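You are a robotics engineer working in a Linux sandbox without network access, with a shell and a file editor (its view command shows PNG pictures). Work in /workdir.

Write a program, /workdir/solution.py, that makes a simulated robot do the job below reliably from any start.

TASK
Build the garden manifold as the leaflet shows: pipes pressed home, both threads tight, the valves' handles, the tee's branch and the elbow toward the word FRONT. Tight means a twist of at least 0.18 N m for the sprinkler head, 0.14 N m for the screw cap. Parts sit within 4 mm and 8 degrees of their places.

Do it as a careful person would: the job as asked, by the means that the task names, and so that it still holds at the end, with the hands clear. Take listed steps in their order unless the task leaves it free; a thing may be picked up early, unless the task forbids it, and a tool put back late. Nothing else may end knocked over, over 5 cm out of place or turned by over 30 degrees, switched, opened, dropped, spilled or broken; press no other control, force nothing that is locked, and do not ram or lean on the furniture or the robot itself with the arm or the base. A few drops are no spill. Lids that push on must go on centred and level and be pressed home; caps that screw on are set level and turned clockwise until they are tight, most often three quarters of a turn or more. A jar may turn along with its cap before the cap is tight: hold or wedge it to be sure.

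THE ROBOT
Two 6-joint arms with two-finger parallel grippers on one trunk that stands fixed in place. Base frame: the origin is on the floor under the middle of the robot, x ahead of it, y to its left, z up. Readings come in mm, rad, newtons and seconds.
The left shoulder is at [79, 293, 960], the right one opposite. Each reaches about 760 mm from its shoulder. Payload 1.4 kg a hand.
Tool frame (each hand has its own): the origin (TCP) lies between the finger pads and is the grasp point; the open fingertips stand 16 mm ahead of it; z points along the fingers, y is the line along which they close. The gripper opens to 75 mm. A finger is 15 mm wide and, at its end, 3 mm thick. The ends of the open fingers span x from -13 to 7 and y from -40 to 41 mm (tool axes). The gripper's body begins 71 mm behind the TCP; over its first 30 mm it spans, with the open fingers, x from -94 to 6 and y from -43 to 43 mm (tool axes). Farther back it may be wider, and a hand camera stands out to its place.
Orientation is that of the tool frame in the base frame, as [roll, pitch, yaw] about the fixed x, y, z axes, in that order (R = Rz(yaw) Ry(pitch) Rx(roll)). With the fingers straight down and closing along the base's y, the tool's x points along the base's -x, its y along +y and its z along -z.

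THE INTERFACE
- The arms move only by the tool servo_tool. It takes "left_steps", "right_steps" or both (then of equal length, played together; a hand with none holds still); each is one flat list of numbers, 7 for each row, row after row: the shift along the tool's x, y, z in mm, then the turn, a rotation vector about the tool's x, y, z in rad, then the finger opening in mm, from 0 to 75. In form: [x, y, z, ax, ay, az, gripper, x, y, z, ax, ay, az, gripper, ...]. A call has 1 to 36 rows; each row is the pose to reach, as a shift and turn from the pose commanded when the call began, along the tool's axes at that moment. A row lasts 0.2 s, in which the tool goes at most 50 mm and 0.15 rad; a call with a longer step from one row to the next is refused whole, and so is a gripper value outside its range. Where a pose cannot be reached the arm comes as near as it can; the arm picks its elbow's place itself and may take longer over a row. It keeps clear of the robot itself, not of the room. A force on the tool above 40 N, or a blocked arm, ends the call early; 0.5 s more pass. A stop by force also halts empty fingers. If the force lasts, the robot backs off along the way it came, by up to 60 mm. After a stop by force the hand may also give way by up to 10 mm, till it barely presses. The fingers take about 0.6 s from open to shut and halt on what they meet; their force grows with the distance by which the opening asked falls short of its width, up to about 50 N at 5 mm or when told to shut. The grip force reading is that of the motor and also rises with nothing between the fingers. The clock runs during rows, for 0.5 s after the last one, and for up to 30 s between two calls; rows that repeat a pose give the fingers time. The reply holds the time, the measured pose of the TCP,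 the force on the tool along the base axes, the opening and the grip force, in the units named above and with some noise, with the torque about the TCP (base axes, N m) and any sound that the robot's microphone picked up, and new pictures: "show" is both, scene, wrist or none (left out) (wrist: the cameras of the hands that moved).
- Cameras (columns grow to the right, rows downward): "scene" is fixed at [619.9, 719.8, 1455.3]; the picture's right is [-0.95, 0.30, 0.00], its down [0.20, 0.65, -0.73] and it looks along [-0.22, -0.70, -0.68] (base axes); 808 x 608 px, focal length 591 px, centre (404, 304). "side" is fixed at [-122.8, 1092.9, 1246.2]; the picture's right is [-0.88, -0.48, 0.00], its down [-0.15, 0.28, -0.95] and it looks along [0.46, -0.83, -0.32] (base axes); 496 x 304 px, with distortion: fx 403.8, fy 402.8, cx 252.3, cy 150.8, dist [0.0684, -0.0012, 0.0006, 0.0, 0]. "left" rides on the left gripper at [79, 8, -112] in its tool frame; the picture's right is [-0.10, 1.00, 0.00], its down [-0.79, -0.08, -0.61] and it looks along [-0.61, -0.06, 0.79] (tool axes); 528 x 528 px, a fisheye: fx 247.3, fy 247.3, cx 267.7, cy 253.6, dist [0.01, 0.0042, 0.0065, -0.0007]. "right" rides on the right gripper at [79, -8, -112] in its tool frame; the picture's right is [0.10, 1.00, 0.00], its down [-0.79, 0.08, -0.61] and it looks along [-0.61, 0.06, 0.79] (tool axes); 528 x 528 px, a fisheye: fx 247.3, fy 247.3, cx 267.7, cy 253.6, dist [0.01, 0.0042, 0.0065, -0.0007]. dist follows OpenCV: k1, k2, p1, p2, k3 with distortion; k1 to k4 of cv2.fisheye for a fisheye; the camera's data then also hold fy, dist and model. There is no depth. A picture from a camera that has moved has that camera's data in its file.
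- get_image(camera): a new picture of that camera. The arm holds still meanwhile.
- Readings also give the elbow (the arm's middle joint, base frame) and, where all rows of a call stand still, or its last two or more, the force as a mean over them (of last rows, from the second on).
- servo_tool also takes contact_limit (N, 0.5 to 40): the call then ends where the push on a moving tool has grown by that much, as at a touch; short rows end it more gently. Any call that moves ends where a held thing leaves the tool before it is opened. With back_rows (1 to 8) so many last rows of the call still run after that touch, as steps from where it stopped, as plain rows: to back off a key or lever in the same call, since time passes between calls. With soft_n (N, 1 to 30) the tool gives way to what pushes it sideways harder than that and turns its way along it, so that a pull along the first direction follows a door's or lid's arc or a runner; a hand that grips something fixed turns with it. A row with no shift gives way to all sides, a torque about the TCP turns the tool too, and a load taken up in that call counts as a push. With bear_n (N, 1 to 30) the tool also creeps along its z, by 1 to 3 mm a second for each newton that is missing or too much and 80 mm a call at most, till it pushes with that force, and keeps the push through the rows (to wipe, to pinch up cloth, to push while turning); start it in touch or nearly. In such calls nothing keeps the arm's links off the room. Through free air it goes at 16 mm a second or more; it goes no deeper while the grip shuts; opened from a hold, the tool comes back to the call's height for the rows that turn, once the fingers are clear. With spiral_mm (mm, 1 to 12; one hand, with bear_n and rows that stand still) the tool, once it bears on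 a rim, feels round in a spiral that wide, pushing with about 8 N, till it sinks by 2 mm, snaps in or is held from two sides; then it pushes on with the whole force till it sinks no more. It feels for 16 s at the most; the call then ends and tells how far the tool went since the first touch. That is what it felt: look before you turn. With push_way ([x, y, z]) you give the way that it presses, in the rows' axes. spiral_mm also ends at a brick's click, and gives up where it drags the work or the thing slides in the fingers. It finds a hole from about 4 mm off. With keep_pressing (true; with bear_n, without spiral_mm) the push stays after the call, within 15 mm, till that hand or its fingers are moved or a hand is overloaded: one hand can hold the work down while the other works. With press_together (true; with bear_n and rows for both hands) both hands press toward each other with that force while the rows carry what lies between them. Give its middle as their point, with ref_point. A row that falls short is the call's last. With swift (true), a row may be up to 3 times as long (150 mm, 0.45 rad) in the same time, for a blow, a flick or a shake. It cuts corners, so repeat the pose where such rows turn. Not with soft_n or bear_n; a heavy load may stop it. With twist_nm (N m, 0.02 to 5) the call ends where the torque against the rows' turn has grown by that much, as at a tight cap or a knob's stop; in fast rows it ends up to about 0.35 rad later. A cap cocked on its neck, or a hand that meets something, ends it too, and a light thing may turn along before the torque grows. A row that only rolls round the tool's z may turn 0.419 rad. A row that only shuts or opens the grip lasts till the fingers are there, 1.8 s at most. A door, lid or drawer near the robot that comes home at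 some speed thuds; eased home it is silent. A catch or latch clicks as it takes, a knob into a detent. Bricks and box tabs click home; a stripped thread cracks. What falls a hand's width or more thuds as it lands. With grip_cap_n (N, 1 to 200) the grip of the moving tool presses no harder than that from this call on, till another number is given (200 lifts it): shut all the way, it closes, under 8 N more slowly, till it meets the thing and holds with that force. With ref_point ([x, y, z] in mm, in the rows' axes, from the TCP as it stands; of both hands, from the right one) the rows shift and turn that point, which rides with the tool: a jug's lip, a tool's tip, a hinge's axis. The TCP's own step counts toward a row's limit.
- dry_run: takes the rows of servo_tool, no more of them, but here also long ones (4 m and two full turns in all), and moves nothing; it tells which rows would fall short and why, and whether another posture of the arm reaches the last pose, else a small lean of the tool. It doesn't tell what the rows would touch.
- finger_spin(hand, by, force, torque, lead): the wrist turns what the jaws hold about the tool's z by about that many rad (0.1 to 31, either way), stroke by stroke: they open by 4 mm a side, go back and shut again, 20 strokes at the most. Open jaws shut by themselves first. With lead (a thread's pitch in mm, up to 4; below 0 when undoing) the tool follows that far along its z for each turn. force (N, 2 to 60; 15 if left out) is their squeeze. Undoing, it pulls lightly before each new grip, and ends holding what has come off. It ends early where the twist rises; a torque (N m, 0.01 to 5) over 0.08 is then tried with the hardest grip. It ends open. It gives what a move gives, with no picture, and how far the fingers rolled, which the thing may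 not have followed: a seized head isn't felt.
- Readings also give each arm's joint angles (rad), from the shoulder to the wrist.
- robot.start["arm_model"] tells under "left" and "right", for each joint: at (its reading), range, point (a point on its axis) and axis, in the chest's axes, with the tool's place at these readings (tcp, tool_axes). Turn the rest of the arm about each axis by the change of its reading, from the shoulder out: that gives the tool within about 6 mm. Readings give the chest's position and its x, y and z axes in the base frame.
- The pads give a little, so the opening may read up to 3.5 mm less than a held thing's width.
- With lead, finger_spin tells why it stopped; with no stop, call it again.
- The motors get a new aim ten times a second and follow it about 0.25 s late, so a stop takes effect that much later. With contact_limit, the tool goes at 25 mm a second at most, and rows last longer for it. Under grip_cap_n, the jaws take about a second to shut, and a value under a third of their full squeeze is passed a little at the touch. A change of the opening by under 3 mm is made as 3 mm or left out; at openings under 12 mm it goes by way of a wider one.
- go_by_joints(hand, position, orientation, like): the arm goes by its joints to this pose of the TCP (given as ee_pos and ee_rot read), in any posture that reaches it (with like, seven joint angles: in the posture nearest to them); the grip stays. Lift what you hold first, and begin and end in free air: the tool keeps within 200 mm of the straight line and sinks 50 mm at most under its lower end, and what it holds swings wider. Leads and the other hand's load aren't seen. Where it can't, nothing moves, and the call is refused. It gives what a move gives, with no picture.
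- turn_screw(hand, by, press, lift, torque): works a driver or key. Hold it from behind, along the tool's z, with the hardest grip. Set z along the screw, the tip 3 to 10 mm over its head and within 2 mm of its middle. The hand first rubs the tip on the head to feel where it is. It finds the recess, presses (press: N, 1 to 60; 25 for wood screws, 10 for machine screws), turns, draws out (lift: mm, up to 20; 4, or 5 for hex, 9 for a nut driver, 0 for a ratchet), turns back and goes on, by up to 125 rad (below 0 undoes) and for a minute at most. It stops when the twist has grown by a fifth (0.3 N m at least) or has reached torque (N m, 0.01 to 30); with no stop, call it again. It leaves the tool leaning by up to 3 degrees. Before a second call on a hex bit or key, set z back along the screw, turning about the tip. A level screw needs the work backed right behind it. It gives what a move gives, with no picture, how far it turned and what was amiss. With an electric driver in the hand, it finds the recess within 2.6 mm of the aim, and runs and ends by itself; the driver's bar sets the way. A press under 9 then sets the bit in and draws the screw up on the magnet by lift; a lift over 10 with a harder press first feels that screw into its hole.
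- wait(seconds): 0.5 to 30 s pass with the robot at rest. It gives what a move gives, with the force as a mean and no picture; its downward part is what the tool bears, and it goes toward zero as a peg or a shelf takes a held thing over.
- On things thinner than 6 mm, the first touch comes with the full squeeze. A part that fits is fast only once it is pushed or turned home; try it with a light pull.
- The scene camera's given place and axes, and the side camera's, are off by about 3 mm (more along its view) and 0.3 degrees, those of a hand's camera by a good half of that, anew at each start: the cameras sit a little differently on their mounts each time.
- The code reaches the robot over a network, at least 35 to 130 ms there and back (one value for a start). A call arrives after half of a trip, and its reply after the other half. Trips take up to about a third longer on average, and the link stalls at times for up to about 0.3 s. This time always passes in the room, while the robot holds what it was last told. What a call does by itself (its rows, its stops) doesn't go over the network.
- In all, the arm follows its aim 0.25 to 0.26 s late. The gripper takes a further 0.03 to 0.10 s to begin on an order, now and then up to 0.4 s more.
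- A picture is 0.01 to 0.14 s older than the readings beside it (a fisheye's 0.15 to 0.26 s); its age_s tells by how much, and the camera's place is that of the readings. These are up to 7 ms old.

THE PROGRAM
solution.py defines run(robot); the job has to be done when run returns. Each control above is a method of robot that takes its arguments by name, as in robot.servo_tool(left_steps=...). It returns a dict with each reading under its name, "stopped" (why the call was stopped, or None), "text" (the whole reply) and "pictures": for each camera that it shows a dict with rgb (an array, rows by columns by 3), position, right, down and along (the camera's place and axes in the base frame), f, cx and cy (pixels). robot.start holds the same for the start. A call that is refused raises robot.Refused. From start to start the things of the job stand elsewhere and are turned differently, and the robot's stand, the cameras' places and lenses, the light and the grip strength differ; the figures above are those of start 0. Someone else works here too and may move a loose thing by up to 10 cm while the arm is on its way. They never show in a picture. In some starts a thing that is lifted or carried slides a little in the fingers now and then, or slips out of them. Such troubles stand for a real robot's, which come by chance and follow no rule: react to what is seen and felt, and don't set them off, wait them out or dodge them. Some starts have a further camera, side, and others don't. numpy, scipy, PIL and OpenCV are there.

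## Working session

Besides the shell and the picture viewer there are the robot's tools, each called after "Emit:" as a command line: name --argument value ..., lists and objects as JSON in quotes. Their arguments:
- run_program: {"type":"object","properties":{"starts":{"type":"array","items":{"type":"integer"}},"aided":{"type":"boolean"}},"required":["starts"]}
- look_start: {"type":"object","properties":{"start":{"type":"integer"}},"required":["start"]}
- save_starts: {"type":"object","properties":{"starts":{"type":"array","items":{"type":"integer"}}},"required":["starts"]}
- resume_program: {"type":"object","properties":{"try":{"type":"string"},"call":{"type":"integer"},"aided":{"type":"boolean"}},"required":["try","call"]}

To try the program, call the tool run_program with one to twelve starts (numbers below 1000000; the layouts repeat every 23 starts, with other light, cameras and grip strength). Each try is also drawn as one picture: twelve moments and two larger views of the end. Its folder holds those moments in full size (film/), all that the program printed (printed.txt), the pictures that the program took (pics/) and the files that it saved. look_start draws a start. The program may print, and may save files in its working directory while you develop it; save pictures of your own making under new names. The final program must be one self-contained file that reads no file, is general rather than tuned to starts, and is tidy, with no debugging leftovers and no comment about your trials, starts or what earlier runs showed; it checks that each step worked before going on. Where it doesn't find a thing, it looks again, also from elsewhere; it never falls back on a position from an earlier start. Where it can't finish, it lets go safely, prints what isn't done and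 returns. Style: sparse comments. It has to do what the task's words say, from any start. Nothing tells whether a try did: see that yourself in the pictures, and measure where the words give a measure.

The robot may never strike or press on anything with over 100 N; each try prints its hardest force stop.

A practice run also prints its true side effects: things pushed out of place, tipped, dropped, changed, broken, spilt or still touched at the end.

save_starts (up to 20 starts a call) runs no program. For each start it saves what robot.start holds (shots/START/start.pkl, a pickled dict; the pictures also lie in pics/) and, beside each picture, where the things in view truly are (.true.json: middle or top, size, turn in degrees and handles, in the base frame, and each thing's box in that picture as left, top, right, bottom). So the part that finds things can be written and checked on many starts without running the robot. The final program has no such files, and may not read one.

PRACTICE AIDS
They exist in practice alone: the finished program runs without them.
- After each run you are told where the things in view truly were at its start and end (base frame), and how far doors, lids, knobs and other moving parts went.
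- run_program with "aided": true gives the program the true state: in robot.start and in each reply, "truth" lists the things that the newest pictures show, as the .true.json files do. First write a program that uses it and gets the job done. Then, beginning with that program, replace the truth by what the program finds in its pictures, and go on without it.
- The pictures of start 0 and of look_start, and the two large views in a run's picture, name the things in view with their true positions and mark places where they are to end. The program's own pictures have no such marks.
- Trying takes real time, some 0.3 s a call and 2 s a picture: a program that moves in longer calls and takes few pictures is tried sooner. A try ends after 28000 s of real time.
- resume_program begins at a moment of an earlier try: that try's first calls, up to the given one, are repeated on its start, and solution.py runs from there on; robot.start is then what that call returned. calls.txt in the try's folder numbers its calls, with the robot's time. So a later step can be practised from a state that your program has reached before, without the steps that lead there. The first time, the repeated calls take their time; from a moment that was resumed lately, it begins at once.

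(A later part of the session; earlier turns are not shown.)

```bash
cd /workdir && cat src/m_cell.py src/f_match.py src/e_kinematics.py src/d_outline.py
```

```text
# ---------------------------------------------------------------- the work place: moving about and looking

FITTINGS = ['screw cap', 'adaptor', 'blue valve', 'red valve', 'tee', 'washer', 'sprinkler head', 'hose tail', 'elbow',
            'stop end']
PIPES = ['long pipe'] * 2 + ['short pipe'] * 2 + ['stub pipe'] * 3
GAZE = np.array([-0.17, 0, 0.985])


def around(point, half):
    return np.array([point[:2] - half, point[:2] + half])


class Cell:
    """Both arms and all that is known of the things before them."""

    def __init__(self, robot):
        self.world = World()
        self.arms = [Arm(robot, self.world, hand) for hand in SIDES]
        self.parts = [Body(name, SHAPES[name], np.eye(4)) for name in FITTINGS + PIPES]
        self.slabs = {name: Body(name, SHAPES[name], np.eye(4)) for name in SLABS}
        self.header, self.zones, self.spots, self.parked = self.slabs['header'], [], [], set()
        self.table, self.last_seen = np.array([[230.0, -650], [680, 650]]), {}

    def other(self, arm):
        return self.arms[arm is self.arms[0]]

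    def held(self, arm):
        return next((part for part in self.parts if part.holder is arm), None)

    def loose(self):
        return [part for part in self.parts if part in self.world.bodies and not part.holder]

    def obstacles(self, *but):
        return [body for body in self.world.bodies if body not in but and not isinstance(body.holder, Arm)] + self.zones

    def in_way_of(self, arm):
        other = self.other(arm)
        return self.obstacles() + other.bulk(other.q, other.gap)

    def load(self, arm, opening=None):
        """Balls that cover the hand and what it holds."""
        part = self.held(arm)
        if part:
            return np.vstack([hand_balls(arm.gap), carried(inverse(arm.T) @ part.T, kind_of(part.name).skin)])
        return np.vstack([hand_balls(arm.gap), hand_balls(opening or arm.gap)])

    def travel(self, arm, T, opening=None, look=False, alone=True):
        """Takes the tool to T by a clear way; the other arm first makes room if this one is to be alone."""
        if alone:
            self.park(self.other(arm))
        goal, margin = arm.joints(T)
        if margin < 0:
            raise Trouble('out of reach of the %s arm' % arm.hand)
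        path = path_to(arm, goal, self.load(arm, opening), self.in_way_of(arm), self.table[0, 0] + 25 if self.held(arm) else 0)
        self.parked.discard(arm)
        if not arm.follow(path, opening=opening, look=look):
            raise Trouble('the %s arm was stopped on its way' % arm.hand)

    def park(self, arm):
        if arm not in self.parked:
            self.travel(arm, pose([270, 450 * SIDES[arm.hand], 1030]) @ leaning(0, 10 * DEG), alone=False)
            self.parked.add(arm)

    def lookout(self, arm, point, swing, tilt, distance):
        """A pose from which the hand's camera has the point in plain view, if there is one."""
        far, tilts = (a.ravel() for a in np.meshgrid(distance + np.arange(0, 150, 20), tilt + np.arange(0, 0.8, 0.08),
                                                     indexing='ij'))
        T = leaning(bearing(arm, point) + swing, tilts)
        T = shifted(T, point - far[:, None] * (T[:, :3, :3] @ GAZE) - (T @ arm.mount)[:, :3, 3])
        q, margin = arm.joints(T)
        obstacles = self.in_way_of(arm)
        for k in np.flatnonzero(margin > 0.1):
            if room(arm, q[k:k + 1], self.load(arm, OPEN), obstacles) > 16:
                return T[k]

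    def look_at(self, shots):
        """Pictures of places, each given as point, swing, tilt and distance."""
        taken = []
        for point, *how in shots:
            for arm in sorted(self.arms, key=lambda arm: norm(point - shoulder(arm.hand))):
                T = self.lookout(arm, point, *how)
                if T is not None:
                    self.travel(arm, T, None if self.held(arm) else OPEN, look=True, alone=point[1] * SIDES[arm.hand] < 150)
                    base = min((b for b in self.slabs.values() if b in self.world.bodies), key=lambda b: norm(b.centre - point))
                    taken.append((arm.view, base, inverse(base.T)))
                    break
        return [view.moved(base.T @ then) for view, base, then in taken]

    def sight(self, arm, body, seen):
        """Takes in a board or the header as found in the arm's last picture."""
        if body not in self.world.bodies:
            flat = pose([*seen.T[:2, 3], TABLE_Z]) @ turn(2, np.arctan2(seen.T[1, 0], seen.T[0, 0]))
            self.world.put(body, flat, spread((60, 60, 0.3), (0.15, 0.15, 20)))
        self.world.measure(body, seen.T, arm.sensitivity(camera=True), spread(3, 0.8))
        self.world.observe(arm, arm.view)

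    def find_boards(self):
        names = ['pipe board', 'fittings board']
        for x, y, z in ((370, 330, 1000), (350, 400, 1030), (400, 280, 1020), (320, 350, 980)):
            seen = []
            for arm in self.arms:
                side = SIDES[arm.hand]
                self.travel(arm, pose([x, y * side, z]) @ leaning(0, 10 * DEG), OPEN, look=True, alone=False)
                seen.append([find_slab(name, arm.view, around(np.array([470, 370 * side]), 170), 10, 3.5) for name in names])
            pair = max([seen[0][0], seen[1][1]], [seen[0][1], seen[1][0]], key=lambda pair: sum(b.sureness for b in pair))
            if min(board.sureness for board in pair) > 0.5:
                break
        else:
            raise Trouble('the two boards were not found')
        for arm, board in zip(self.arms, pair):
            self.sight(arm, self.slabs[board.name], board)
        left, right = (self.slabs[board.name].T[:3, 3] for board in pair)
        self.table = np.array([[(left[0] + right[0]) / 2 - 168, right[1] - 185], [(left[0] + right[0]) / 2 + 160, left[1] + 190]])
        self.zones = surroundings(left, right)

    def find_header(self):
        """Finds the header with each hand in turn, and free spots on the table before it."""
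        area = np.array([[self.table[0, 0] + 80, -150], [self.table[1, 0] - 40, 170]])
        if self.header.slots is not None:
            area = around(self.header.T[:3, 3], 110)
        for arm in self.arms:
            self.park(arm)
        manifold = [part for part in self.parts if part.storey()]
        self.zones.append(Body('room', Shape(box(area[:, 0], area[:, 1] + [-170, 170], (TABLE_Z, self.summit()), UNKNOWN)), np.eye(4)))
        self.world.bodies = [body for body in self.world.bodies if body not in manifold + [self.header]]
        try:
            for arm in self.arms:
                for swing in (0.5, 0.2, 0.8):
                    T = self.lookout(arm, np.r_[area.mean(0), TABLE_Z], swing * SIDES[arm.hand], 0.3, 340)
                    if T is not None:
                        self.travel(arm, T, None if self.held(arm) else OPEN, look=True)
                        seen = find_slab('header', arm.view, area, 5, 1.5)
                        if seen.sureness > 0.35 and (self.header not in self.world.bodies or seen.T[:3, 0] @ self.header.T[:3, 0] > 0):
                            self.sight(arm, self.header, seen)
                            self.spots = self.spots or self.free_spots(arm.view)
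                            break
        finally:
            self.zones.pop()
            self.world.bodies += manifold
            self.world.refresh()
        if self.header not in self.world.bodies:
            raise Trouble('the header was not found')

    def summit(self):
        return max([TABLE_Z + 95] + [apply(p.T, p.shape.points)[:, 2].max() for p in self.parts if isinstance(p.holder, Body)])

    def free_spots(self, view):
        ring = np.array([(x, y, 0) for x in range(-30, 31, 10) for y in range(-30, 31, 10)])
        spots = [np.array([x, y, TABLE_Z]) for x in self.table[0, 0] + np.array([45, 85, 130]) for y in range(-140, 211, 70)]
        return [spot for spot in spots if view.inside(view.project(spot + ring)).all()
                and np.mean(view.palette.suits(sample(view.rgb, view.project(spot + ring)), TABLE) > 0.03) > 0.8]

    def search(self, parts, area):
        """Looks for these parts within the area, and closer at those it is not sure of; returns the ones not found."""
        parts, area, inspected = list(parts), np.clip(area, *self.table), []
        for part in parts:
            self.world.forget(part)
        top = TABLE_Z + BOARD_TOP + 2 * max(part.shape.half.max() for part in parts)
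        self.zones.append(Body('room', Shape(box(*area.T, (TABLE_Z, top), UNKNOWN)), np.eye(4)))
        try:
            xs, ys = (np.linspace(low, high, 2 * max(2, round((high - low) / 140)) + 1)[1::2] for low, high in area.T)
            views = self.look_at([(np.array([x, y, TABLE_Z + 20]), 0.3 * (-1) ** (i + j), 0.1 + 0.2 * (x > xs[0]), 200)
                                  for j, y in enumerate(ys) for i, x in enumerate(xs[::(-1) ** j])])
            for _ in range(5):
                doubtful = []
                for body in find([part.name for part in parts], views, self.world.bodies, area):
                    plain = body.T[2, 2] > 0.99 and body.T[2, 3] > TABLE_Z + 5 and body.sureness > 0.25
                    if plain or (body.sureness > 0.1 and any(norm(body.centre - point) < 30 for point in inspected)):
                        part = next(part for part in parts if part.name == body.name)
                        self.world.put(part, body.T, about_middle(body, spread((1.5, 1.5, 0.7), (2, 2, 3))))
                        parts.remove(part)
                    elif all(norm(body.centre - point) >= 30 for point in inspected):
                        doubtful.append(body.centre)
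                if not doubtful:
                    break
                inspected += doubtful
                views += self.look_at([(point, swing, 0.45, 160) for point in doubtful for swing in (-0.8, 0.8)])
        finally:
            self.zones.pop()
        return parts

    def search_boards(self):
        for name, names in (('pipe board', PIPES), ('fittings board', FITTINGS)):
            board = self.slabs[name]
            half = np.abs(board.T[:2, :2]) @ board.shape.half[:2] + (45, 85)
            self.search([part for part in self.parts if part.name in names and not part.holder], around(board.T[:3, 3], half))


# ---------------------------------------------------------------- matching outlines to a picture

class Matches:
    """The picture's edges across each outline point, weighed by contrast and by the colours on both sides."""

    def __init__(self, view, outline, reach):
        self.view, self.outline = view, outline
        steps, normals = np.arange(-reach - 2.5, reach + 2.6, 0.5), outline.normals
        self.start = view.project(outline.points())
        line = self.start[:, None] + steps[:, None] * normals[:, None]
        aside = 0.8 * normals[:, None, ::-1] * [1, -1]
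        rgb = (sample(view.rgb, line + aside) + sample(view.rgb, line - aside)) / 2
        linear = 255 * (rgb / 255) ** 1.7
        slope = norm(linear[:, 2:] - linear[:, :-2])
        slope = (slope[:, 2:] + 2 * slope[:, 1:-1] + slope[:, :-2]) / 4
        before, here, after = slope[:, 1:-3], slope[:, 2:-2], slope[:, 3:-1]
        peak = (here > before) & (here >= after)
        self.offsets = steps[4:-4] + peak * 0.25 * (before - after) / np.minimum(before - 2 * here + after, -1e-6)
        light = rgb[:, 4:-4].mean(-1)
        contrast = here / (1.7 * ((light + 10) / 255) ** 0.7 * (light + 40))
        index, table = view.palette.index(rgb), view.palette.table
        own, other = outline.inner[:, None], outline.outer[:, None]
        inner = table[index[:, :-8], own]
        outer = np.where(other == UNKNOWN, 1 - 0.6 * table[index[:, 8:], own], table[index[:, 8:], other])
        self.strength = (peak * contrast ** 2 / (contrast ** 2 + np.where(own == WHITE, 0.06, 0.1) ** 2) * np.minimum(contrast / 0.6 + 0.6, 1.2)
                         * (0.08 + 0.92 * inner ** 0.4) * (0.3 + 0.7 * outer ** 0.3))

    def residuals(self, pixels, sigma):
        """For each point at pixels: the way to its edge and the trust in that."""
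        way = self.offsets - dot(pixels - self.start, self.outline.normals)[:, None]
        weights = self.strength * np.exp(-0.5 * (way / np.reshape(sigma, (-1, 1))) ** 2)
        total = weights.sum(1) + 1e-9
        return dot(weights, way) / total, total / (total + 0.15) * np.minimum(1, dot(weights, self.strength) / total)

    def support(self, body):
        """Share of the body's visible outline that the picture bears out, and that outline's length."""
        own = self.outline.owner == self.outline.among.index(body)
        length = self.outline.length * own
        trust = self.residuals(self.view.project(self.outline.points()), 1.0)[1]
        return (trust @ length) / (length.sum() + 1e-6), length.sum()


def twist_rows(view, outline):
    """Pixels of the outline's points, and how each moves across its edge for a twist about the base's origin."""
    points = outline.points()
    pixels = view.project(points + np.vstack([np.zeros(3), 0.01 * np.eye(3)])[:, None])
    G = dot(pixels[1:] - pixels[0], outline.normals).T / 0.01
    return pixels[0], np.c_[G, np.cross(points, G)]


def about(point):
    """Turns a twist about this point into one about the base's origin."""
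    A = np.eye(6)
    A[:3, 3:] = np.cross(point, np.eye(3)).T
    return A


def both_axes(T):
    return np.kron(np.eye(2), T[:3, :3])


def about_middle(body, covariance):
    """A covariance about the body's middle as one about its origin."""
    A = about(body.centre - body.T[:3, 3])
    return A @ covariance @ A.T


def spread(shift, angle):
    """Covariance of a pose from its deviations in mm and degrees."""
    return np.diag(np.r_[np.broadcast_to(shift, 3), np.broadcast_to(angle, 3) * DEG] ** 2)


# ---------------------------------------------------------------- the arms' geometry

SIDES = {'left': 1.0, 'right': -1.0}
JOINT_LOW = np.array([-2.5, -1.536, 0.30, -1.536, -1.536, -2.059])
JOINT_HIGH = np.array([2.5, 2.059, 3.054, 1.536, 1.536, 2.059])
UPPER_ARM, FOREARM, FOREARM_BEND = 264.0, np.hypot(245, 60), np.arctan2(60, 245)
JOINT_AXES = (2, 1, 1, 1, 0, 2)
FINGERS_DOWN = turn(1, np.pi)
WRIST_TO_TOOL = pose([-44, 0, -166.3]) @ FINGERS_DOWN


def shoulder(hand):
    return np.array([60.0, 300 * SIDES[hand], 960.0])


def links(hand, q):
    """Frames of the six joints and of the tool."""
    q = np.asarray(q, float) + [0, 0, 0, -np.pi, 0, 0]
    steps = (shoulder(hand), (20, 0, 0), (0, 0, UPPER_ARM), (-60, 0, 245), (0, 0, -74), (0, 0, 0))
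    frames = [np.eye(4)]
    for k in range(6):
        frames.append(frames[-1] @ pose(steps[k]) @ turn(JOINT_AXES[k], q[..., k]))
    return frames[1:] + [frames[-1] @ WRIST_TO_TOOL]


def solve_joints(hand, T):
    """Joint angles for tool poses, and how far each pose is inside the arm's limits (rad)."""
    wrist = T @ inverse(WRIST_TO_TOOL)
    x, y, z = np.moveaxis(wrist[..., :3, 3] - shoulder(hand), -1, 0)
    bearing = np.arctan2(y, x)
    M = turn(2, -bearing) @ wrist
    pitch = np.arctan2(M[..., 0, 2], M[..., 2, 2])
    r, z = np.hypot(x, y) - 20 + 74 * np.sin(pitch), z + 74 * np.cos(pitch)
    cos = (r * r + z * z - UPPER_ARM ** 2 - FOREARM ** 2) / (2 * UPPER_ARM * FOREARM)
    bend = np.arccos(np.clip(cos, -1, 1))
    lean = np.arctan2(r, z) - np.arctan2(FOREARM * np.sin(bend), UPPER_ARM + FOREARM * np.cos(bend))
    q = np.stack([bearing, lean, bend + FOREARM_BEND, pitch + np.pi - lean - bend - FOREARM_BEND,
                  np.arcsin(np.clip(-M[..., 1, 2], -1, 1)), np.arctan2(M[..., 1, 0], M[..., 1, 1])], -1)
    margin = np.minimum(q - JOINT_LOW, JOINT_HIGH - q).min(-1)
    return q, np.minimum(margin, np.where(cos < 1, bend - 0.2, 0.8 - cos))


def jacobian(hand, q):
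    """Shift of the TCP and turn of the tool for each joint's turn."""
    frames = links(hand, q)
    axes = np.array([frame[:3, k] for frame, k in zip(frames, JOINT_AXES)])
    return np.c_[np.cross(axes, frames[6][:3, 3] - np.array(frames)[:6, :3, 3]), axes].T


def leaning(heading, tilt):
    """Tool pointing down, its fingers raised by tilt toward the heading."""
    return turn(2, heading) @ turn(1, -np.asarray(tilt)) @ FINGERS_DOWN


# ---------------------------------------------------------------- outlines of known things in a picture

TABLE_Z = 720.0


class Body:
    def __init__(self, name, shape, T, holder=None):
        self.name, self.shape, self.T, self.holder = name, shape, T, holder
        self.slots = self.anchor = None
        self.sureness = 0.0

    @property
    def centre(self):
        return apply(self.T, self.shape.centre)

    def storey(self):
        return self.holder.storey() + 1 if isinstance(self.holder, Body) else 0


def cast(bodies, eye, rays):
    """Distance, body and material that each ray meets first; the background is body -1."""
    distance, owner, material = np.full(len(rays), np.inf), np.full(len(rays), -1), np.full(len(rays), UNKNOWN)
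    for k, body in enumerate(bodies):
        to = body.centre - eye
        reach = to @ to - body.shape.radius ** 2 - 1
        near = np.flatnonzero(rays @ to > np.sqrt(reach)) if reach > 0 else np.arange(len(rays))
        if len(near):
            R = body.T[:3, :3]
            t, solid = body.shape.cast((eye - body.T[:3, 3]) @ R, rays[near] @ R)
            first = t < distance[near]
            near = near[first]
            distance[near], owner[near], material[near] = t[first], k, body.shape.material[solid[first]]
    return distance, owner, material


class Outline:
    """Visible edge points of some bodies among all; normals point from the body's surface outward."""

    def __init__(self, view, bodies, among, step=3.0):
        eye, rows = view.eye, [np.zeros((0, 9))]
        for body in bodies:
            distance = max(norm(body.centre - eye) - body.shape.radius / 2, 90.0)
            spacing = float(np.clip(step * distance / view.focal[0], 1.0, 6.0)) * (1 + (body.shape.radius > 100))
            local, tangents = body.shape.lines(apply(inverse(body.T), eye), spacing)
            rows.append(np.c_[local, tangents @ body.T[:3, :3].T, np.full(len(local), among.index(body)),
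                              np.arange(len(local)), np.full(len(local), spacing)])
        rows = np.concatenate(rows)
        self.among, self.local, self.owner = among, rows[:, :3], rows[:, 6].astype(int)
        self.index, self.spacing = rows[:, 7].astype(int), rows[:, 8]
        points = self.points()
        self.pixels = view.project(points)
        along = view.project(points + 0.05 * rows[:, 3:6]) - self.pixels
        self.length = np.minimum(norm(along) / 0.05 * self.spacing, 8.0)
        self.normals = unit(along) @ [[0, 1], [-1, 0]]
        self.keep(view.inside(self.pixels))
        depth = norm(self.points() - eye)
        sides = self.pixels + np.array([-0.4, 0.4, -2.2, 2.2])[:, None, None] * self.normals
        distance, owner, material = (a.reshape(4, -1) for a in cast(among, eye, view.rays(sides.reshape(-1, 2))))
        gap = np.where(owner[:2] == self.owner, np.abs(distance[:2] - depth), np.inf)
        own, every = (gap + 1e3 * (material[:2] >= HOLE)).argmin(0), np.arange(len(depth))
        self.normals *= (1 - 2 * own)[:, None]
        self.inner, self.outer = material[own, every], material[1 - own, every]
        slack = 1.5 + 0.3 * np.sqrt(depth)
        self.keep((gap[own, every] < slack) & (distance[:2].min(0) > depth - slack) & (self.inner != self.outer)
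                  & (material[:2] == material[2:]).all(0) & ((self.outer != ROBOT) | (self.inner == ROBOT)))

    def keep(self, chosen):
        for name, value in vars(self).items():
            if isinstance(value, np.ndarray):
                setattr(self, name, value[chosen])

    def points(self):
        T = np.array([body.T for body in self.among])[self.owner]
        return (T[:, :3, :3] @ self.local[..., None])[..., 0] + T[:, :3, 3]
```

```bash
cd /workdir && cat trace.py lg.sh tr.py pv.py; ls runs | tail -8; ./lg.sh 027_start54 625 650 | cut -c1-220
```

```text
import sys
NAMES={'manifold header':'header','threaded adaptor':'adaptor','rubber washer':'washer','blue-handled stop valve':'blue valve','red-handled stop valve':'red valve','banded tee':'tee','spout elbow':'elbow'}
TR={'goal':None,'job':None,'tape':None,'part':None,'depth':0}
def _f(v,n=1): return '('+' '.join('%.*f'%(n,x) for x in v)+')'
def _truth(name,near=None):
    T=[t for t in TR['tape'].last.get('truth') or [] if NAMES.get(t['name'],t['name'])==name]
    if not T: return ''
    t=min(T,key=lambda t:norm(np.array(t['centre'])-near))
    return ' T%s t%s y%s'%(_f(np.array(t['centre'])-near),t['tilt'],t['yaw'])
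def _wrap(cls,name,show=None):
    f=getattr(cls,name)
    def g(self,*a,**k):
        print('%s>%s #%d t=%.0f'%(' '*TR['depth'],name,TR['tape'].n,TR['tape'].last['clock']),show(self,*a,**k) if show else ''); TR['depth']+=1
        try: return f(self,*a,**k)
        except Trouble as e:
            if not hasattr(e,'told'): print('!!TROUBLE',name,TR['tape'].n,e); e.told=1
            raise
        finally: TR['depth']-=1
    setattr(cls,name,g)
def _set(key,v): TR[key]=v; return ''
def _how(c,part,st,side,k,g):
    T=st.poses[k]@st.grips.tools[g]; TR['part']=part
    return '%s %s at%s axis%s tilt%d reach%d grip%s cost%.1f play%d'%(part.name,'LR'[side],_f(st.poses[k][:3,3],0),_f(st.poses[k][:3,2]),np.degrees(np.arccos(-T[2,2])),norm(T[:2,3]-shoulder(c.arms[side].hand)[:2]),_f(st.grips.tools[g][:3,3],0),st.cost[side,k,g],st.play[side,k,g])
_wrap(Job,'install',lambda s,g:_set('goal',g)+_set('job',s)+'== '+g.name)
_wrap(Job,'grab',_how); _wrap(Job,'set_down',_how)
for _n in ('find_boards','find_header','enter','press_home','screw_tight','drop_washer','regain','recover','seek','leave','regrip','withdraw','inspect'):
    if hasattr(Job,_n): _wrap(Job,_n)
def _sw(c,goal,st,worth,sweep):
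    TR['part']=goal.part
    return 'worth %.1f steps %d '%(worth,sweep[3])+_how(c,goal.part,st,*sweep[:3]) if sweep else ''
_wrap(Job,'tighten',_sw)
_wrap(Job,'reach_for',lambda s,arm,part,grip,o:(_set('part',part)+'hold %s tilt%d'%(arm.hand,np.degrees(np.arccos(-(part.T@grip)[2,2]))) if part.name=='adaptor' and part.holder else ''))
_ff=Job.find_fitted
def _ff2(self,goal,views):
    r=_ff(self,goal,views); p=goal.part; t,l=evidence(p,views,[b for b in self.world.bodies if b is not p]); print('   fitted',p.name,r,'sure %d'%(100*t/(l+40)),'miss',_f(goal.miss(p)),'askew %.1f'%np.degrees(goal.askew(p)),_truth(p.name,p.centre),'|',_truth('header',self.header.centre)); return r
Job.find_fitted=_ff2
_search=Job.search
def _s(self,parts,area):
    t=time.process_time(); print('>search',TR['tape'].n,[p.name for p in parts],np.array(area).round().tolist()); r=_search(self,parts,area)
    print('  searched %.0fs'%(time.process_time()-t),TR['tape'].n,'missing',[p.name for p in r],'; '.join('%s%s%s'%(p.name[:5],_f(p.centre,0),'' if p.T[2,2]>.99 else _f(p.T[:3,2])) for p in parts if p not in r)); return r
Job.search=_s
_find=find
def find(*a):
    r=_find(*a); print('   find',' '.join('%s%s%d'%(b.name[:5],_f(b.centre[:2],0),100*b.sureness) for b in r)); return r
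_sure=Job.sureness
def _su(self,arm,b):
    r=_sure(self,arm,b); print('      sure %s %d'%(b.name,100*r)); return r
Job.sureness=_su
_send=Arm.send
def _sd(self,commands,passed=(),opening=None,look=False,**o):
    r=_send(self,commands,passed,opening,look,**o); tape=TR['tape']; fr=sys._getframe(1); names=[]
    while fr and len(names)<2:
        if fr.f_code.co_name not in ('follow','go','move','hold','g','_sd','look','send'): names.append(fr.f_code.co_name+(str(fr.f_locals['force']) if fr.f_code.co_name=='pulse' else ''))
        fr=fr.f_back
    s='    %d%s %s g%.1f F%s Tz%.2f'%(tape.n,self.hand[0],'<'.join(names),self.gap,_f(self.force,0),self.torque[2]); p,g=TR['part'],TR['goal']
    if p is not None and g and p in self.world.bodies:
        m=g.miss(p)
        if norm(m)<60: s+=' miss'+_f(m)+' lean%.1f'%np.degrees(angle_between(p.T[:3,2],UP))+(' askew%.1f'%np.degrees(g.askew(p)) if HOLDS[p.name][0]==1 else '')
        if p.holder is self and look: s+=' hand'+_f(apply(inverse(self.T),p.centre))
        if look: s+=' s%d'%(100*self.support.get(p,(0,0))[0])+_truth(p.name,p.centre)
        if look and norm(m)<60: s+=' |%d'%(100*self.support.get(g.parent,(0,0))[0])+_truth('header',g.header.centre)
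    if tape.last.get('heard'): s+=' HEARD %s'%tape.last['heard']
    if self.stopped: s+=' STOP '+str(self.stopped)[:110]
    print(s); return r
Arm.send=_sd
_obs=World.observe
def _ob(self,arm,view,*a,**k):
    r=_obs(self,arm,view,*a,**k); t=TR['tape']; t.log[t.n][3:]=[dict(hand=arm.hand,view=view.T,tool=arm.T,gap=arm.gap,white=arm.palette.white,bodies=[(b.name,b.T,b.holder is arm) for b in self.bodies])]; return r
World.observe=_ob
def _snap(name):
    f=getattr(Job,name)
    def g(self,*a,**k): snapshot(self,'s%d.pkl'%TR['tape'].n); return f(self,*a,**k)
    setattr(Job,name,g)
for _n in ('advance','press_home','screw_tight','drop_washer'): _snap(_n)
if RESUME:
    def _init(self,robot):
        self.__dict__=restore('%s/s%d.pkl'%RESUME,robot).__dict__; TR['part']=next((p for p in self.parts if isinstance(p.holder,Arm)),None)
    Job.__init__=_init; Job.survey=lambda self:None
_build=Job.build
def _b(self):
    goals=self.goals; self.goals=goals[:globals().get('UPTO',99)]
    try: _build(self)
    finally: self.goals=goals; snapshot(self,'end.pkl')
Job.build=_b
_run=run
def run(robot):
    robot=TR['tape']=Tape(robot,*RESUME[1:]); out=sys.stdout; sys.stdout=open('out.txt','w',buffering=1); t=time.process_time()
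    try: _run(robot)
    except TapeEnd: pass
    except Exception: traceback.print_exc(file=sys.stdout); print('CRASH',file=out)
    print('END calls',robot.n,'clock',robot.last['clock'],'cpu %.0f'%(time.process_time()-t)); sys.stdout=out; robot.save()
#!/bin/bash
# lg.sh run from to [filter]: the log between two calls
awk -v a=$2 -v b=$3 '{ if (match($0,/^    [0-9]+[lr] /)) n=$1+0; if (n>=a && n<=b) print }' runs/$1/out.txt | grep -v "^      sure" | sed 's/^ *//' | grep -E "${4:-.}" | grep -vE "${5:-zzzz}" | cut -c1-175
# tr.py run from to name[,name]: the truth of some things whenever it changes
import pickle,sys,numpy as np
log=pickle.load(open('runs/%s/tape.pkl'%sys.argv[1],'rb')); a,b=int(sys.argv[2]),int(sys.argv[3]); last={}; tol=float(sys.argv[5]) if len(sys.argv)>5 else 1.5
for n in sorted(log):
    r=log[n][2]
    if a<=n<=b and isinstance(r,dict):
        out=[]
        for name in sys.argv[4].split(','):
            for i,t in enumerate([t for t in r.get('truth') or [] if name in t['name']][:1]):
                v=np.r_[t['centre'],t['tilt']/2,t['yaw']/2]
                if name not in last or np.abs(v-last[name]).max()>tol: last[name]=v; out.append('%s %s t%s y%s'%(name,' '.join('%g'%x for x in t['centre']),t['tilt'],t['yaw']))
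        if out: print(n,'; '.join(out))
# pv.py run call[,call..] [zoom half cx cy] : wrist pictures of these calls; O=0 leaves out the overlay
from dv2 import *
exec(open('/workdir/harness.py').read())
def folder(r): return glob.glob('/workdir/runs/'+r+'*')[0] if not os.path.exists('/workdir/runs/'+r) else '/workdir/runs/'+r
_pal={}
def look_of(log,files,n):
    while len(log[n])<4: n+=1
    e=log[n][3]; v=View(_fill(log[n][2],files)['pictures'][e['hand']]); v.T=e['view']; v.hands=[Body('hand',gripper(round(e['gap'])),e['tool'])]
    k=tuple(e['white']); v.palette=_pal[k]=_pal.get(k) or Palette(e['white']); B=[Body(m,SHAPES[m],T) for m,T,h in e['bodies']]
    for b,(m,T,h) in zip(B,e['bodies']): b.held=h
    return n,v,B
def tile(ims,f='v/a.png',w=1100):
    k=max(1,min(len(ims),int(w/ims[0].shape[1]))); ims=ims+[ims[0]*0]*(-len(ims)%k); cv2.imwrite(f,np.vstack([np.hstack(ims[i:i+k]) for i in range(0,len(ims),k)]))
def crop(v,B,z,half,cx,cy,text=''):
    im=draw(v,Outline(v,B,B+v.hands) if B else None,z); cx,cy=np.clip([cx,cy],half,528-half); im=im[int(z*(cy-half)):,int(z*(cx-half)):][:int(2*z*half),:int(2*z*half)].copy(); cv2.putText(im,text,(3,14),0,.5,(0,0,255)); return im
if __name__=='__main__':
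    log,files=load_tape(folder(sys.argv[1])); z,half,cx,cy=[float(x) for x in (sys.argv[3:]+['2','80','267','220'][len(sys.argv)-3:])]; ims=[]
    for n in map(int,sys.argv[2].split(',')):
        n,v,B=look_of(log,files,n); ims.append(crop(v,B*(os.environ.get('O')!='0'),z,half,cx,cy,str(n)))
    tile(ims)
023_start63
024_start63
025_start63
026_start63
027_start46
027_start51
027_start54
027_start60
625r close_in<tighten g46.8 F(0 1 -0) Tz-0.01 miss(0.3 -0.3 -8.2) lean1.4 s38 T(-3.4 0.2 1.7) t0 y-149.0 |21 T(2.0 0.3 1.3) t0 y-96.0
626r close_in<tighten g46.8 F(0 1 0) Tz-0.01 miss(0.2 -0.4 -8.2) lean1.4 s45 T(-3.3 0.3 1.7) t0 y-149.0 |27 T(2.0 0.3 1.3) t0 y-96.0
627r pinch<grasp g30.9 F(0 0 0) Tz0.04 miss(0.2 -0.4 -8.2) lean1.4
628r pinch<grasp g30.9 F(2 0 -0) Tz0.01 miss(0.2 -0.4 -8.2) lean1.4
629r touch<turn_part g30.9 F(-1 -3 2) Tz0.07 miss(-1.2 0.1 -9.3) lean1.4
630r touch<tighten g30.9 F(1 4 1) Tz-0.02 miss(-1.1 0.6 -7.4) lean0.9
>leave #630 t=1347 
631r let_go<leave g46.8 F(-0 -0 0) Tz0.00 miss(-0.2 0.0 -7.4) lean1.3
632r tighten<screw_tight g46.8 F(-1 -1 -0) Tz0.00 miss(0.3 0.2 -8.0) lean1.5 s42 T(-3.5 0.0 1.5) t0 y-178.0 |25 T(2.0 0.4 1.3) t0 y-96.0
633r close_in<tighten g46.8 F(-0 -0 -1) Tz-0.03 miss(0.3 0.0 -8.0) lean1.4 s40 T(-3.4 0.2 1.5) t0 y-178.0 |29 T(2.0 0.5 1.3) t0 y-96.0
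634r close_in<tighten g46.8 F(1 1 -2) Tz0.01 miss(0.4 0.0 -8.0) lean1.4 s47 T(-3.5 0.3 1.5) t0 y-178.0 |28 T(2.0 0.6 1.3) t0 y-96.0
635r close_in<tighten g46.8 F(1 1 -1) Tz0.01 miss(0.5 -0.0 -8.0) lean1.4 s43 T(-3.5 0.3 1.6) t0 y-178.0 |26 T(2.0 0.6 1.3) t0 y-96.0
636r pinch<grasp g30.9 F(2 3 0) Tz-0.03 miss(0.5 -0.0 -8.0) lean1.4
637r pinch<grasp g30.9 F(2 3 1) Tz-0.05 miss(0.5 -0.0 -8.0) lean1.4
638r touch<turn_part g30.9 F(-0 -0 5) Tz0.09 miss(0.3 0.7 -10.4) lean1.0
639r touch<tighten g30.9 F(-4 -4 2) Tz0.00 miss(0.5 0.6 -9.5) lean0.9
>leave #639 t=1362 
640r let_go<leave g46.8 F(0 0 0) Tz-0.01 miss(-0.2 0.0 -9.5) lean1.3
641r tighten<screw_tight g46.5 F(-4 0 0) Tz-0.84 miss(-0.2 0.1 -9.1) lean1.0 s49 T(-3.0 0.9 3.0) t1 y152.0 |24 T(20.0 0.6 1.3) t0 y-90.0
642r close_in<tighten g46.5 F(-3 -1 -0) Tz-0.56 miss(-0.1 0.2 -8.9) lean1.0 s48 T(-3.1 1.1 2.8) t1 y152.0 |22 T(25.1 0.9 1.3) t0 y-88.0
643r close_in<tighten g46.5 F(-4 0 -2) Tz-0.61 miss(-0.1 0.3 -8.8) lean1.0 s49 T(-3.1 1.1 2.7) t1 y152.0 |24 T(25.0 1.1 1.3) t0 y-88.0
644r close_in<tighten g46.5 F(-0 4 -3) Tz-0.40 miss(-0.0 0.4 -8.6) lean1.2 s46 T(-3.2 1.1 2.5) t1 y152.0 |23 T(24.9 1.3 1.3) t0 y-88.0
645r pinch<grasp g31.8 F(0 3 0) Tz-0.39 miss(-0.0 0.4 -8.6) lean1.2
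646r pinch<grasp g31.8 F(1 4 0) Tz-0.39 miss(-0.0 0.4 -8.6) lean1.2
647r touch<turn_part g30.9 F(-1 -1 2) Tz0.05 miss(1.2 -0.1 -7.8) lean1.2 STOP stopped in row 7 (right hand): the torque grew by the amount asked; the commanded pose is now the
648r touch<turn_part g30.9 F(-0 -3 3) Tz0.59 miss(-2.6 1.4 -10.1) lean1.5
649r touch<tighten g30.9 F(2 2 1) Tz0.12 miss(-3.2 2.4 -8.1) lean1.1
>leave #649 t=1378 
650r let_go<leave g47.1 F(1 1 0) Tz-0.01 miss(-0.2 0.0 -8.1) lean1.3
```

```bash
cd /workdir && cat harness.py | head -80; ./lg.sh 027_start54 520 625 | cut -c1-170 | grep -v "pinch\|let_go\|leave" | head -70; O=0 python pv.py 027_start54 632,635,641,644 1 264 264 264
```

```text
import pickle,hashlib,glob,os,time,traceback,sys
np.set_printoptions(precision=2,suppress=True,linewidth=170)
def _strip(r):
    r=dict(r)
    if r.get('pictures'): r['pictures']={c:{**p,'rgb':hashlib.md5(np.ascontiguousarray(p['rgb']).tobytes()).hexdigest()} for c,p in r['pictures'].items()}
    return r
def load_tape(folder):
    log=pickle.load(open(folder+'/tape.pkl','rb'))
    if not os.path.exists(folder+'/hash.pkl'): pickle.dump({hashlib.md5(np.ascontiguousarray(cv2.imread(f)[:,:,::-1]).tobytes()).hexdigest():os.path.abspath(f) for f in glob.glob(folder+'/pics/*.png')},open(folder+'/hash.pkl','wb'))
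    return log,pickle.load(open(folder+'/hash.pkl','rb'))
def _fill(r,files):
    r=dict(r)
    if r.get('pictures'): r['pictures']={c:{**p,'rgb':np.ascontiguousarray(cv2.imread(files[p['rgb']])[:,:,::-1])} for c,p in r['pictures'].items()}
    return r
class TapeEnd(BaseException): pass
class Tape:
    def __init__(self,robot,n=0):
        self.robot=robot; self.n=n; self.Refused=robot.Refused; self.start=self.last=robot.start; self.log={n:['start',{},_strip(robot.start)]}
    def __getattr__(self,name):
        if name.startswith('_'): raise AttributeError(name)
        def call(**args):
            self.n+=1
            try: r=getattr(self.robot,name)(**args)
            except self.Refused as x: self.log[self.n]=[name,args,str(x)]; raise
            self.log[self.n]=[name,args,_strip(r)]; self.last=r; return r
        return call
    def save(self): pickle.dump(self.log,open('tape.pkl','wb'))
class _P(pickle.Pickler):
    def persistent_id(s,o):
        if isinstance(o,type) and globals().get(o.__name__) is o: return ('c',o.__name__)
        if isinstance(o,Shape):
            for n,v in SHAPES.items():
                if v is o: return ('s',n)
        if isinstance(o,Tape): return ('r',0)
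        if isinstance(o,View): return ('v',0)
        if isinstance(o,Palette): return ('p',tuple(o.white))
def snapshot(job,f): _P(open(f,'wb')).dump(job)
def restore(f,robot=None):
    class U(pickle.Unpickler):
        def persistent_load(s,k): return {'c':lambda:globals()[k[1]],'s':lambda:SHAPES[k[1]],'r':lambda:robot,'v':lambda:None,'p':lambda:Palette(np.array(k[1]))}[k[0]]()
    return U(open(f,'rb')).load()
def said(r): return ' | '.join(l for l in r['text'].split('\n') if 'joints allow' not in l and not l.startswith(('left_','right_','clock','chest','truth','[','{',' ')))[:400]
520r close_in<tighten g46.8 F(-1 -0 -1) Tz0.01 miss(0.4 -0.5 -6.5) lean1.4 s40 T(-3.6 -0.3 1.7) t0 y-150.0 |24 T(1.3 -0.4 0.6) t0 y-96.0
521r close_in<tighten g46.8 F(-0 -0 -2) Tz0.00 miss(0.4 -0.6 -6.5) lean1.5 s42 T(-3.6 -0.2 1.7) t0 y-150.0 |21 T(1.2 -0.3 0.6) t0 y-96.0
524r touch<turn_part g30.9 F(-1 -4 3) Tz0.06 miss(-0.5 0.5 -9.1) lean0.8
525r touch<tighten g30.9 F(-0 2 1) Tz0.01 miss(-0.6 1.4 -6.8) lean0.5
527r tighten<screw_tight g46.8 F(-0 -0 -1) Tz-0.04 miss(0.7 -0.3 -6.5) lean1.3 s34 T(-3.7 -0.9 0.7) t0 y180.0 |26 T(1.3 -0.6 0.7) t0 y-96.0
528r close_in<tighten g46.8 F(1 1 -1) Tz-0.04 miss(0.8 -0.4 -6.4) lean1.3 s35 T(-3.9 -0.6 0.6) t0 y180.0 |18 T(1.2 -0.4 0.7) t0 y-96.0
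529r close_in<tighten g46.8 F(0 1 -1) Tz0.01 miss(0.7 -0.5 -6.5) lean1.3 s33 T(-3.7 -0.7 0.7) t0 y180.0 |12 T(1.3 -0.6 0.7) t0 y-96.0
530r close_in<tighten g46.8 F(1 2 -1) Tz0.00 miss(0.7 -0.5 -6.4) lean1.3 s34 T(-3.8 -0.5 0.6) t0 y180.0 |20 T(1.2 -0.4 0.7) t0 y-96.0
533r touch<turn_part g30.6 F(0 -1 3) Tz0.03 miss(-0.8 -0.3 -8.7) lean1.0
534r touch<tighten g30.6 F(0 3 1) Tz-0.03 miss(-0.8 0.9 -6.3) lean0.7
536r tighten<screw_tight g46.5 F(-1 0 -0) Tz-0.04 miss(0.6 -0.2 -6.4) lean1.5 s38 T(-3.8 -0.3 0.8) t0 y151.0 |28 T(1.4 0.1 0.8) t0 y-96.0
537r close_in<tighten g46.5 F(-1 -2 0) Tz-0.01 miss(0.6 -0.4 -6.4) lean1.5 s35 T(-3.7 -0.2 0.8) t0 y151.0 |28 T(1.5 0.1 0.8) t0 y-96.0
538r close_in<tighten g46.5 F(-0 -1 1) Tz0.02 miss(0.7 -0.3 -6.4) lean1.5 s42 T(-3.8 -0.1 0.7) t0 y151.0 |25 T(1.3 0.2 0.8) t0 y-96.0
539r close_in<tighten g46.5 F(2 2 -1) Tz-0.05 miss(0.7 -0.4 -6.4) lean1.6 s41 T(-3.7 -0.1 0.7) t0 y151.0 |35 T(1.3 0.2 0.8) t0 y-96.0
542r touch<turn_part g30.6 F(-1 -2 4) Tz0.04 miss(0.1 0.6 -9.1) lean1.1
543r touch<tighten g30.6 F(-1 -2 1) Tz0.03 miss(-0.6 1.3 -8.0) lean1.0
545r tighten<screw_tight g46.8 F(1 1 0) Tz-0.03 miss(0.2 -0.5 -7.4) lean1.3 s42 T(-3.1 0.6 1.6) t0 y121.0 |34 T(1.6 0.1 0.8) t0 y-96.0
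546r close_in<tighten g46.8 F(2 2 -1) Tz0.03 miss(0.3 -0.6 -7.4) lean1.3 s37 T(-3.2 0.8 1.5) t0 y121.0 |22 T(1.6 0.4 0.8) t0 y-96.0
547r close_in<tighten g46.8 F(1 0 0) Tz0.04 miss(0.3 -0.7 -7.4) lean1.3 s41 T(-3.1 0.7 1.6) t0 y121.0 |30 T(1.6 0.3 0.8) t0 y-96.0
550r touch<turn_part g30.9 F(-3 -3 4) Tz0.00 miss(-1.0 0.6 -9.7) lean1.2
551r touch<tighten g30.9 F(-6 -8 1) Tz0.04 miss(-0.4 0.4 -8.4) lean1.4
553r tighten<screw_tight g46.8 F(-1 -0 -1) Tz0.04 miss(0.1 -0.4 -7.5) lean1.3 s39 T(-3.2 0.2 1.6) t0 y91.0 |27 T(1.7 0.0 0.9) t0 y-96.0
554r close_in<tighten g46.8 F(-1 -0 -0) Tz0.04 miss(0.2 -0.5 -7.4) lean1.3 s43 T(-3.2 0.4 1.6) t0 y91.0 |22 T(1.8 0.2 0.9) t0 y-96.0
555r close_in<tighten g46.8 F(1 0 -0) Tz0.01 miss(0.3 -0.5 -7.4) lean1.4 s39 T(-3.3 0.4 1.5) t0 y91.0 |23 T(1.7 0.2 0.9) t0 y-96.0
556r close_in<tighten g46.8 F(0 0 -1) Tz0.02 miss(0.3 -0.5 -7.3) lean1.4 s43 T(-3.3 0.3 1.5) t0 y91.0 |30 T(1.7 0.2 0.9) t0 y-96.0
559r touch<turn_part g30.6 F(-2 -4 3) Tz0.04 miss(1.3 -0.6 -10.1) lean1.2
560r touch<tighten g30.6 F(-2 -3 2) Tz0.04 miss(0.6 -0.1 -8.6) lean1.0
562r tighten<screw_tight g46.8 F(1 0 -0) Tz-0.04 miss(0.3 -0.6 -7.9) lean1.1 s37 T(-3.3 0.8 1.9) t0 y61.0 |20 T(1.4 0.1 0.9) t0 y-96.0
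563r close_in<tighten g46.8 F(2 2 0) Tz-0.01 miss(0.3 -0.7 -7.7) lean1.0 s38 T(-3.3 0.7 1.7) t0 y61.0 |14 T(1.4 0.1 0.9) t0 y-96.0
564r close_in<tighten g46.8 F(2 1 0) Tz0.01 miss(0.4 -0.7 -7.6) lean1.0 s40 T(-3.3 0.6 1.6) t0 y61.0 |22 T(1.4 0.1 0.9) t0 y-96.0
567r touch<turn_part g30.6 F(-2 -3 3) Tz0.08 miss(-0.7 0.2 -10.1) lean1.1
568r touch<tighten g30.6 F(1 2 2) Tz0.02 miss(-0.4 0.3 -8.3) lean0.9
570r tighten<screw_tight g46.8 F(-1 -1 0) Tz0.00 miss(0.0 -0.4 -7.6) lean1.7 s45 T(-3.6 -0.1 2.0) t0 y31.0 |29 T(1.2 0.1 1.0) t0 y-96.0
571r close_in<tighten g46.8 F(-1 -1 -0) Tz0.06 miss(0.1 -0.4 -7.5) lean1.9 s44 T(-3.6 -0.0 1.8) t0 y31.0 |31 T(1.3 0.2 1.0) t0 y-96.0
572r close_in<tighten g46.8 F(0 -1 -1) Tz0.00 miss(0.2 -0.5 -7.5) lean2.0 s40 T(-3.6 0.1 1.8) t0 y31.0 |28 T(1.2 0.2 1.0) t0 y-96.0
573r close_in<tighten g46.8 F(-0 -1 -1) Tz0.02 miss(0.2 -0.6 -7.5) lean2.1 s45 T(-3.6 0.2 1.8) t0 y31.0 |25 T(1.3 0.3 1.0) t0 y-96.0
576r touch<turn_part g30.9 F(-2 -3 4) Tz0.09 miss(-0.0 0.5 -9.8) lean1.0
577r touch<tighten g30.9 F(-1 -1 2) Tz-0.01 miss(-0.4 1.0 -8.4) lean0.8
579r tighten<screw_tight g46.8 F(0 1 1) Tz0.01 miss(0.3 -0.6 -7.9) lean1.2 s39 T(-3.3 0.4 2.3) t0 y1.0 |18 T(1.9 0.1 1.0) t0 y-96.0
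580r close_in<tighten g46.8 F(2 2 0) Tz0.00 miss(0.3 -0.7 -7.8) lean1.1 s40 T(-3.3 0.5 2.2) t0 y1.0 |18 T(1.9 0.2 1.0) t0 y-96.0
581r close_in<tighten g46.8 F(2 1 -0) Tz0.00 miss(0.3 -0.7 -7.7) lean1.2 s43 T(-3.3 0.5 2.1) t0 y1.0 |19 T(2.0 0.2 1.0) t0 y-96.0
582r close_in<tighten g46.8 F(-0 0 -2) Tz0.04 miss(0.3 -0.7 -7.7) lean1.2 s40 T(-3.2 0.4 2.1) t0 y1.0 |21 T(2.0 0.1 1.0) t0 y-96.0
585r touch<turn_part g30.6 F(-2 -3 3) Tz0.02 miss(-0.9 0.0 -9.8) lean1.2
586r touch<tighten g30.6 F(-3 -3 0) Tz-0.03 miss(-0.8 0.5 -8.0) lean1.1
588r tighten<screw_tight g46.8 F(-1 -1 -0) Tz-0.03 miss(0.2 -0.1 -7.7) lean1.3 s43 T(-3.8 -0.2 1.0) t0 y-28.0 |35 T(1.6 -0.0 1.1) t0 y-96.0
589r close_in<tighten g46.8 F(0 0 -0) Tz-0.03 miss(0.4 -0.3 -7.5) lean1.4 s48 T(-3.7 -0.1 0.9) t0 y-28.0 |25 T(1.7 0.2 1.1) t0 y-96.0
590r close_in<tighten g46.8 F(0 -1 0) Tz0.00 miss(0.5 -0.5 -7.4) lean1.6 s44 T(-3.9 0.1 0.8) t0 y-28.0 |23 T(1.7 0.3 1.1) t0 y-96.0
591r close_in<tighten g46.8 F(0 1 -1) Tz0.01 miss(0.5 -0.5 -7.4) lean1.6 s38 T(-3.7 0.1 0.8) t0 y-28.0 |19 T(1.8 0.2 1.1) t0 y-96.0
594r touch<turn_part g30.6 F(-2 -3 4) Tz0.06 miss(-0.3 0.3 -10.5) lean0.7
595r touch<tighten g30.6 F(-3 -5 1) Tz0.01 miss(-0.3 0.8 -8.8) lean0.5
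597r tighten<screw_tight g46.5 F(-0 -1 1) Tz-0.01 miss(0.1 -0.5 -8.2) lean1.4 s37 T(-3.5 0.7 1.6) t0 y-58.0 |22 T(1.8 0.3 1.1) t0 y-96.0
598r close_in<tighten g46.5 F(-0 0 -1) Tz0.03 miss(0.2 -0.6 -8.1) lean1.4 s37 T(-3.6 0.9 1.6) t0 y-58.0 |27 T(1.8 0.5 1.1) t0 y-96.0
599r close_in<tighten g46.5 F(-0 1 -2) Tz0.03 miss(0.2 -0.5 -8.1) lean1.4 s41 T(-3.5 0.6 1.5) t0 y-58.0 |15 T(1.9 0.4 1.1) t0 y-96.0
600r close_in<tighten g46.5 F(0 -0 -1) Tz0.03 miss(0.2 -0.7 -8.1) lean1.5 s45 T(-3.6 1.0 1.6) t0 y-58.0 |30 T(1.9 0.6 1.1) t0 y-96.0
603r touch<turn_part g30.9 F(-5 -6 4) Tz0.02 miss(-0.6 0.2 -11.2) lean1.7
604r touch<tighten g30.9 F(-1 -1 3) Tz-0.03 miss(-0.5 0.5 -9.7) lean1.4
606r tighten<screw_tight g46.8 F(0 1 0) Tz-0.02 miss(-0.1 -0.6 -8.5) lean1.1 s34 T(-3.4 0.4 1.8) t0 y-88.0 |28 T(1.7 -0.0 1.2) t0 y-96.0
607r close_in<tighten g46.8 F(2 2 -1) Tz0.00 miss(0.1 -0.5 -8.2) lean1.3 s41 T(-3.5 0.3 1.5) t0 y-88.0 |30 T(1.7 0.1 1.2) t0 y-96.0
608r close_in<tighten g46.8 F(0 1 -0) Tz-0.03 miss(0.1 -0.6 -8.1) lean1.5 s43 T(-3.8 0.6 1.5) t0 y-88.0 |24 T(1.7 0.4 1.2) t0 y-96.0
611r touch<turn_part g30.6 F(-3 -2 4) Tz0.04 miss(-0.7 0.2 -11.1) lean1.2
612r touch<tighten g30.6 F(-1 -3 1) Tz0.02 miss(-0.8 0.7 -9.7) lean1.0
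614r tighten<screw_tight g46.8 F(-1 0 -0) Tz-0.01 miss(0.1 -0.8 -8.7) lean1.3 s39 T(-3.4 1.0 2.2) t0 y-117.0 |26 T(1.8 0.3 1.2) t0 y-96.0
615r close_in<tighten g46.8 F(1 1 -1) Tz-0.05 miss(0.2 -0.8 -8.5) lean1.2 s39 T(-3.5 1.2 2.0) t0 y-117.0 |15 T(1.8 0.6 1.2) t0 y-96.0
616r close_in<tighten g46.8 F(-0 1 -0) Tz-0.01 miss(0.2 -0.9 -8.4) lean1.3 s40 T(-3.3 0.8 1.9) t0 y-117.0 |18 T(1.9 0.3 1.2) t0 y-96.0
617r close_in<tighten g46.8 F(0 -0 -2) Tz-0.02 miss(0.2 -0.9 -8.3) lean1.3 s45 T(-3.3 0.9 1.9) t0 y-117.0 |18 T(1.9 0.4 1.2) t0 y-96.0
620r touch<turn_part g30.6 F(-2 -2 4) Tz0.04 miss(-1.3 0.2 -11.1) lean1.5
621r touch<tighten g30.6 F(3 5 1) Tz-0.04 miss(-1.7 0.5 -8.9) lean1.2
623r tighten<screw_tight g46.8 F(1 1 0) Tz0.01 miss(-0.0 -0.3 -8.4) lean1.2 s41 T(-3.1 0.2 1.9) t0 y-149.0 |25 T(2.2 0.0 1.3) t0 y-96.0
624r close_in<tighten g46.8 F(1 2 -1) Tz-0.01 miss(0.2 -0.3 -8.2) lean1.3 s42 T(-3.3 0.2 1.7) t0 y-149.0 |19 T(2.1 0.2 1.3) t0 y-96.0
625r close_in<tighten g46.8 F(0 1 -0) Tz-0.01 miss(0.3 -0.3 -8.2) lean1.4 s38 T(-3.4 0.2 1.7) t0 y-149.0 |21 T(2.0 0.3 1.3) t0 y-96.0
```

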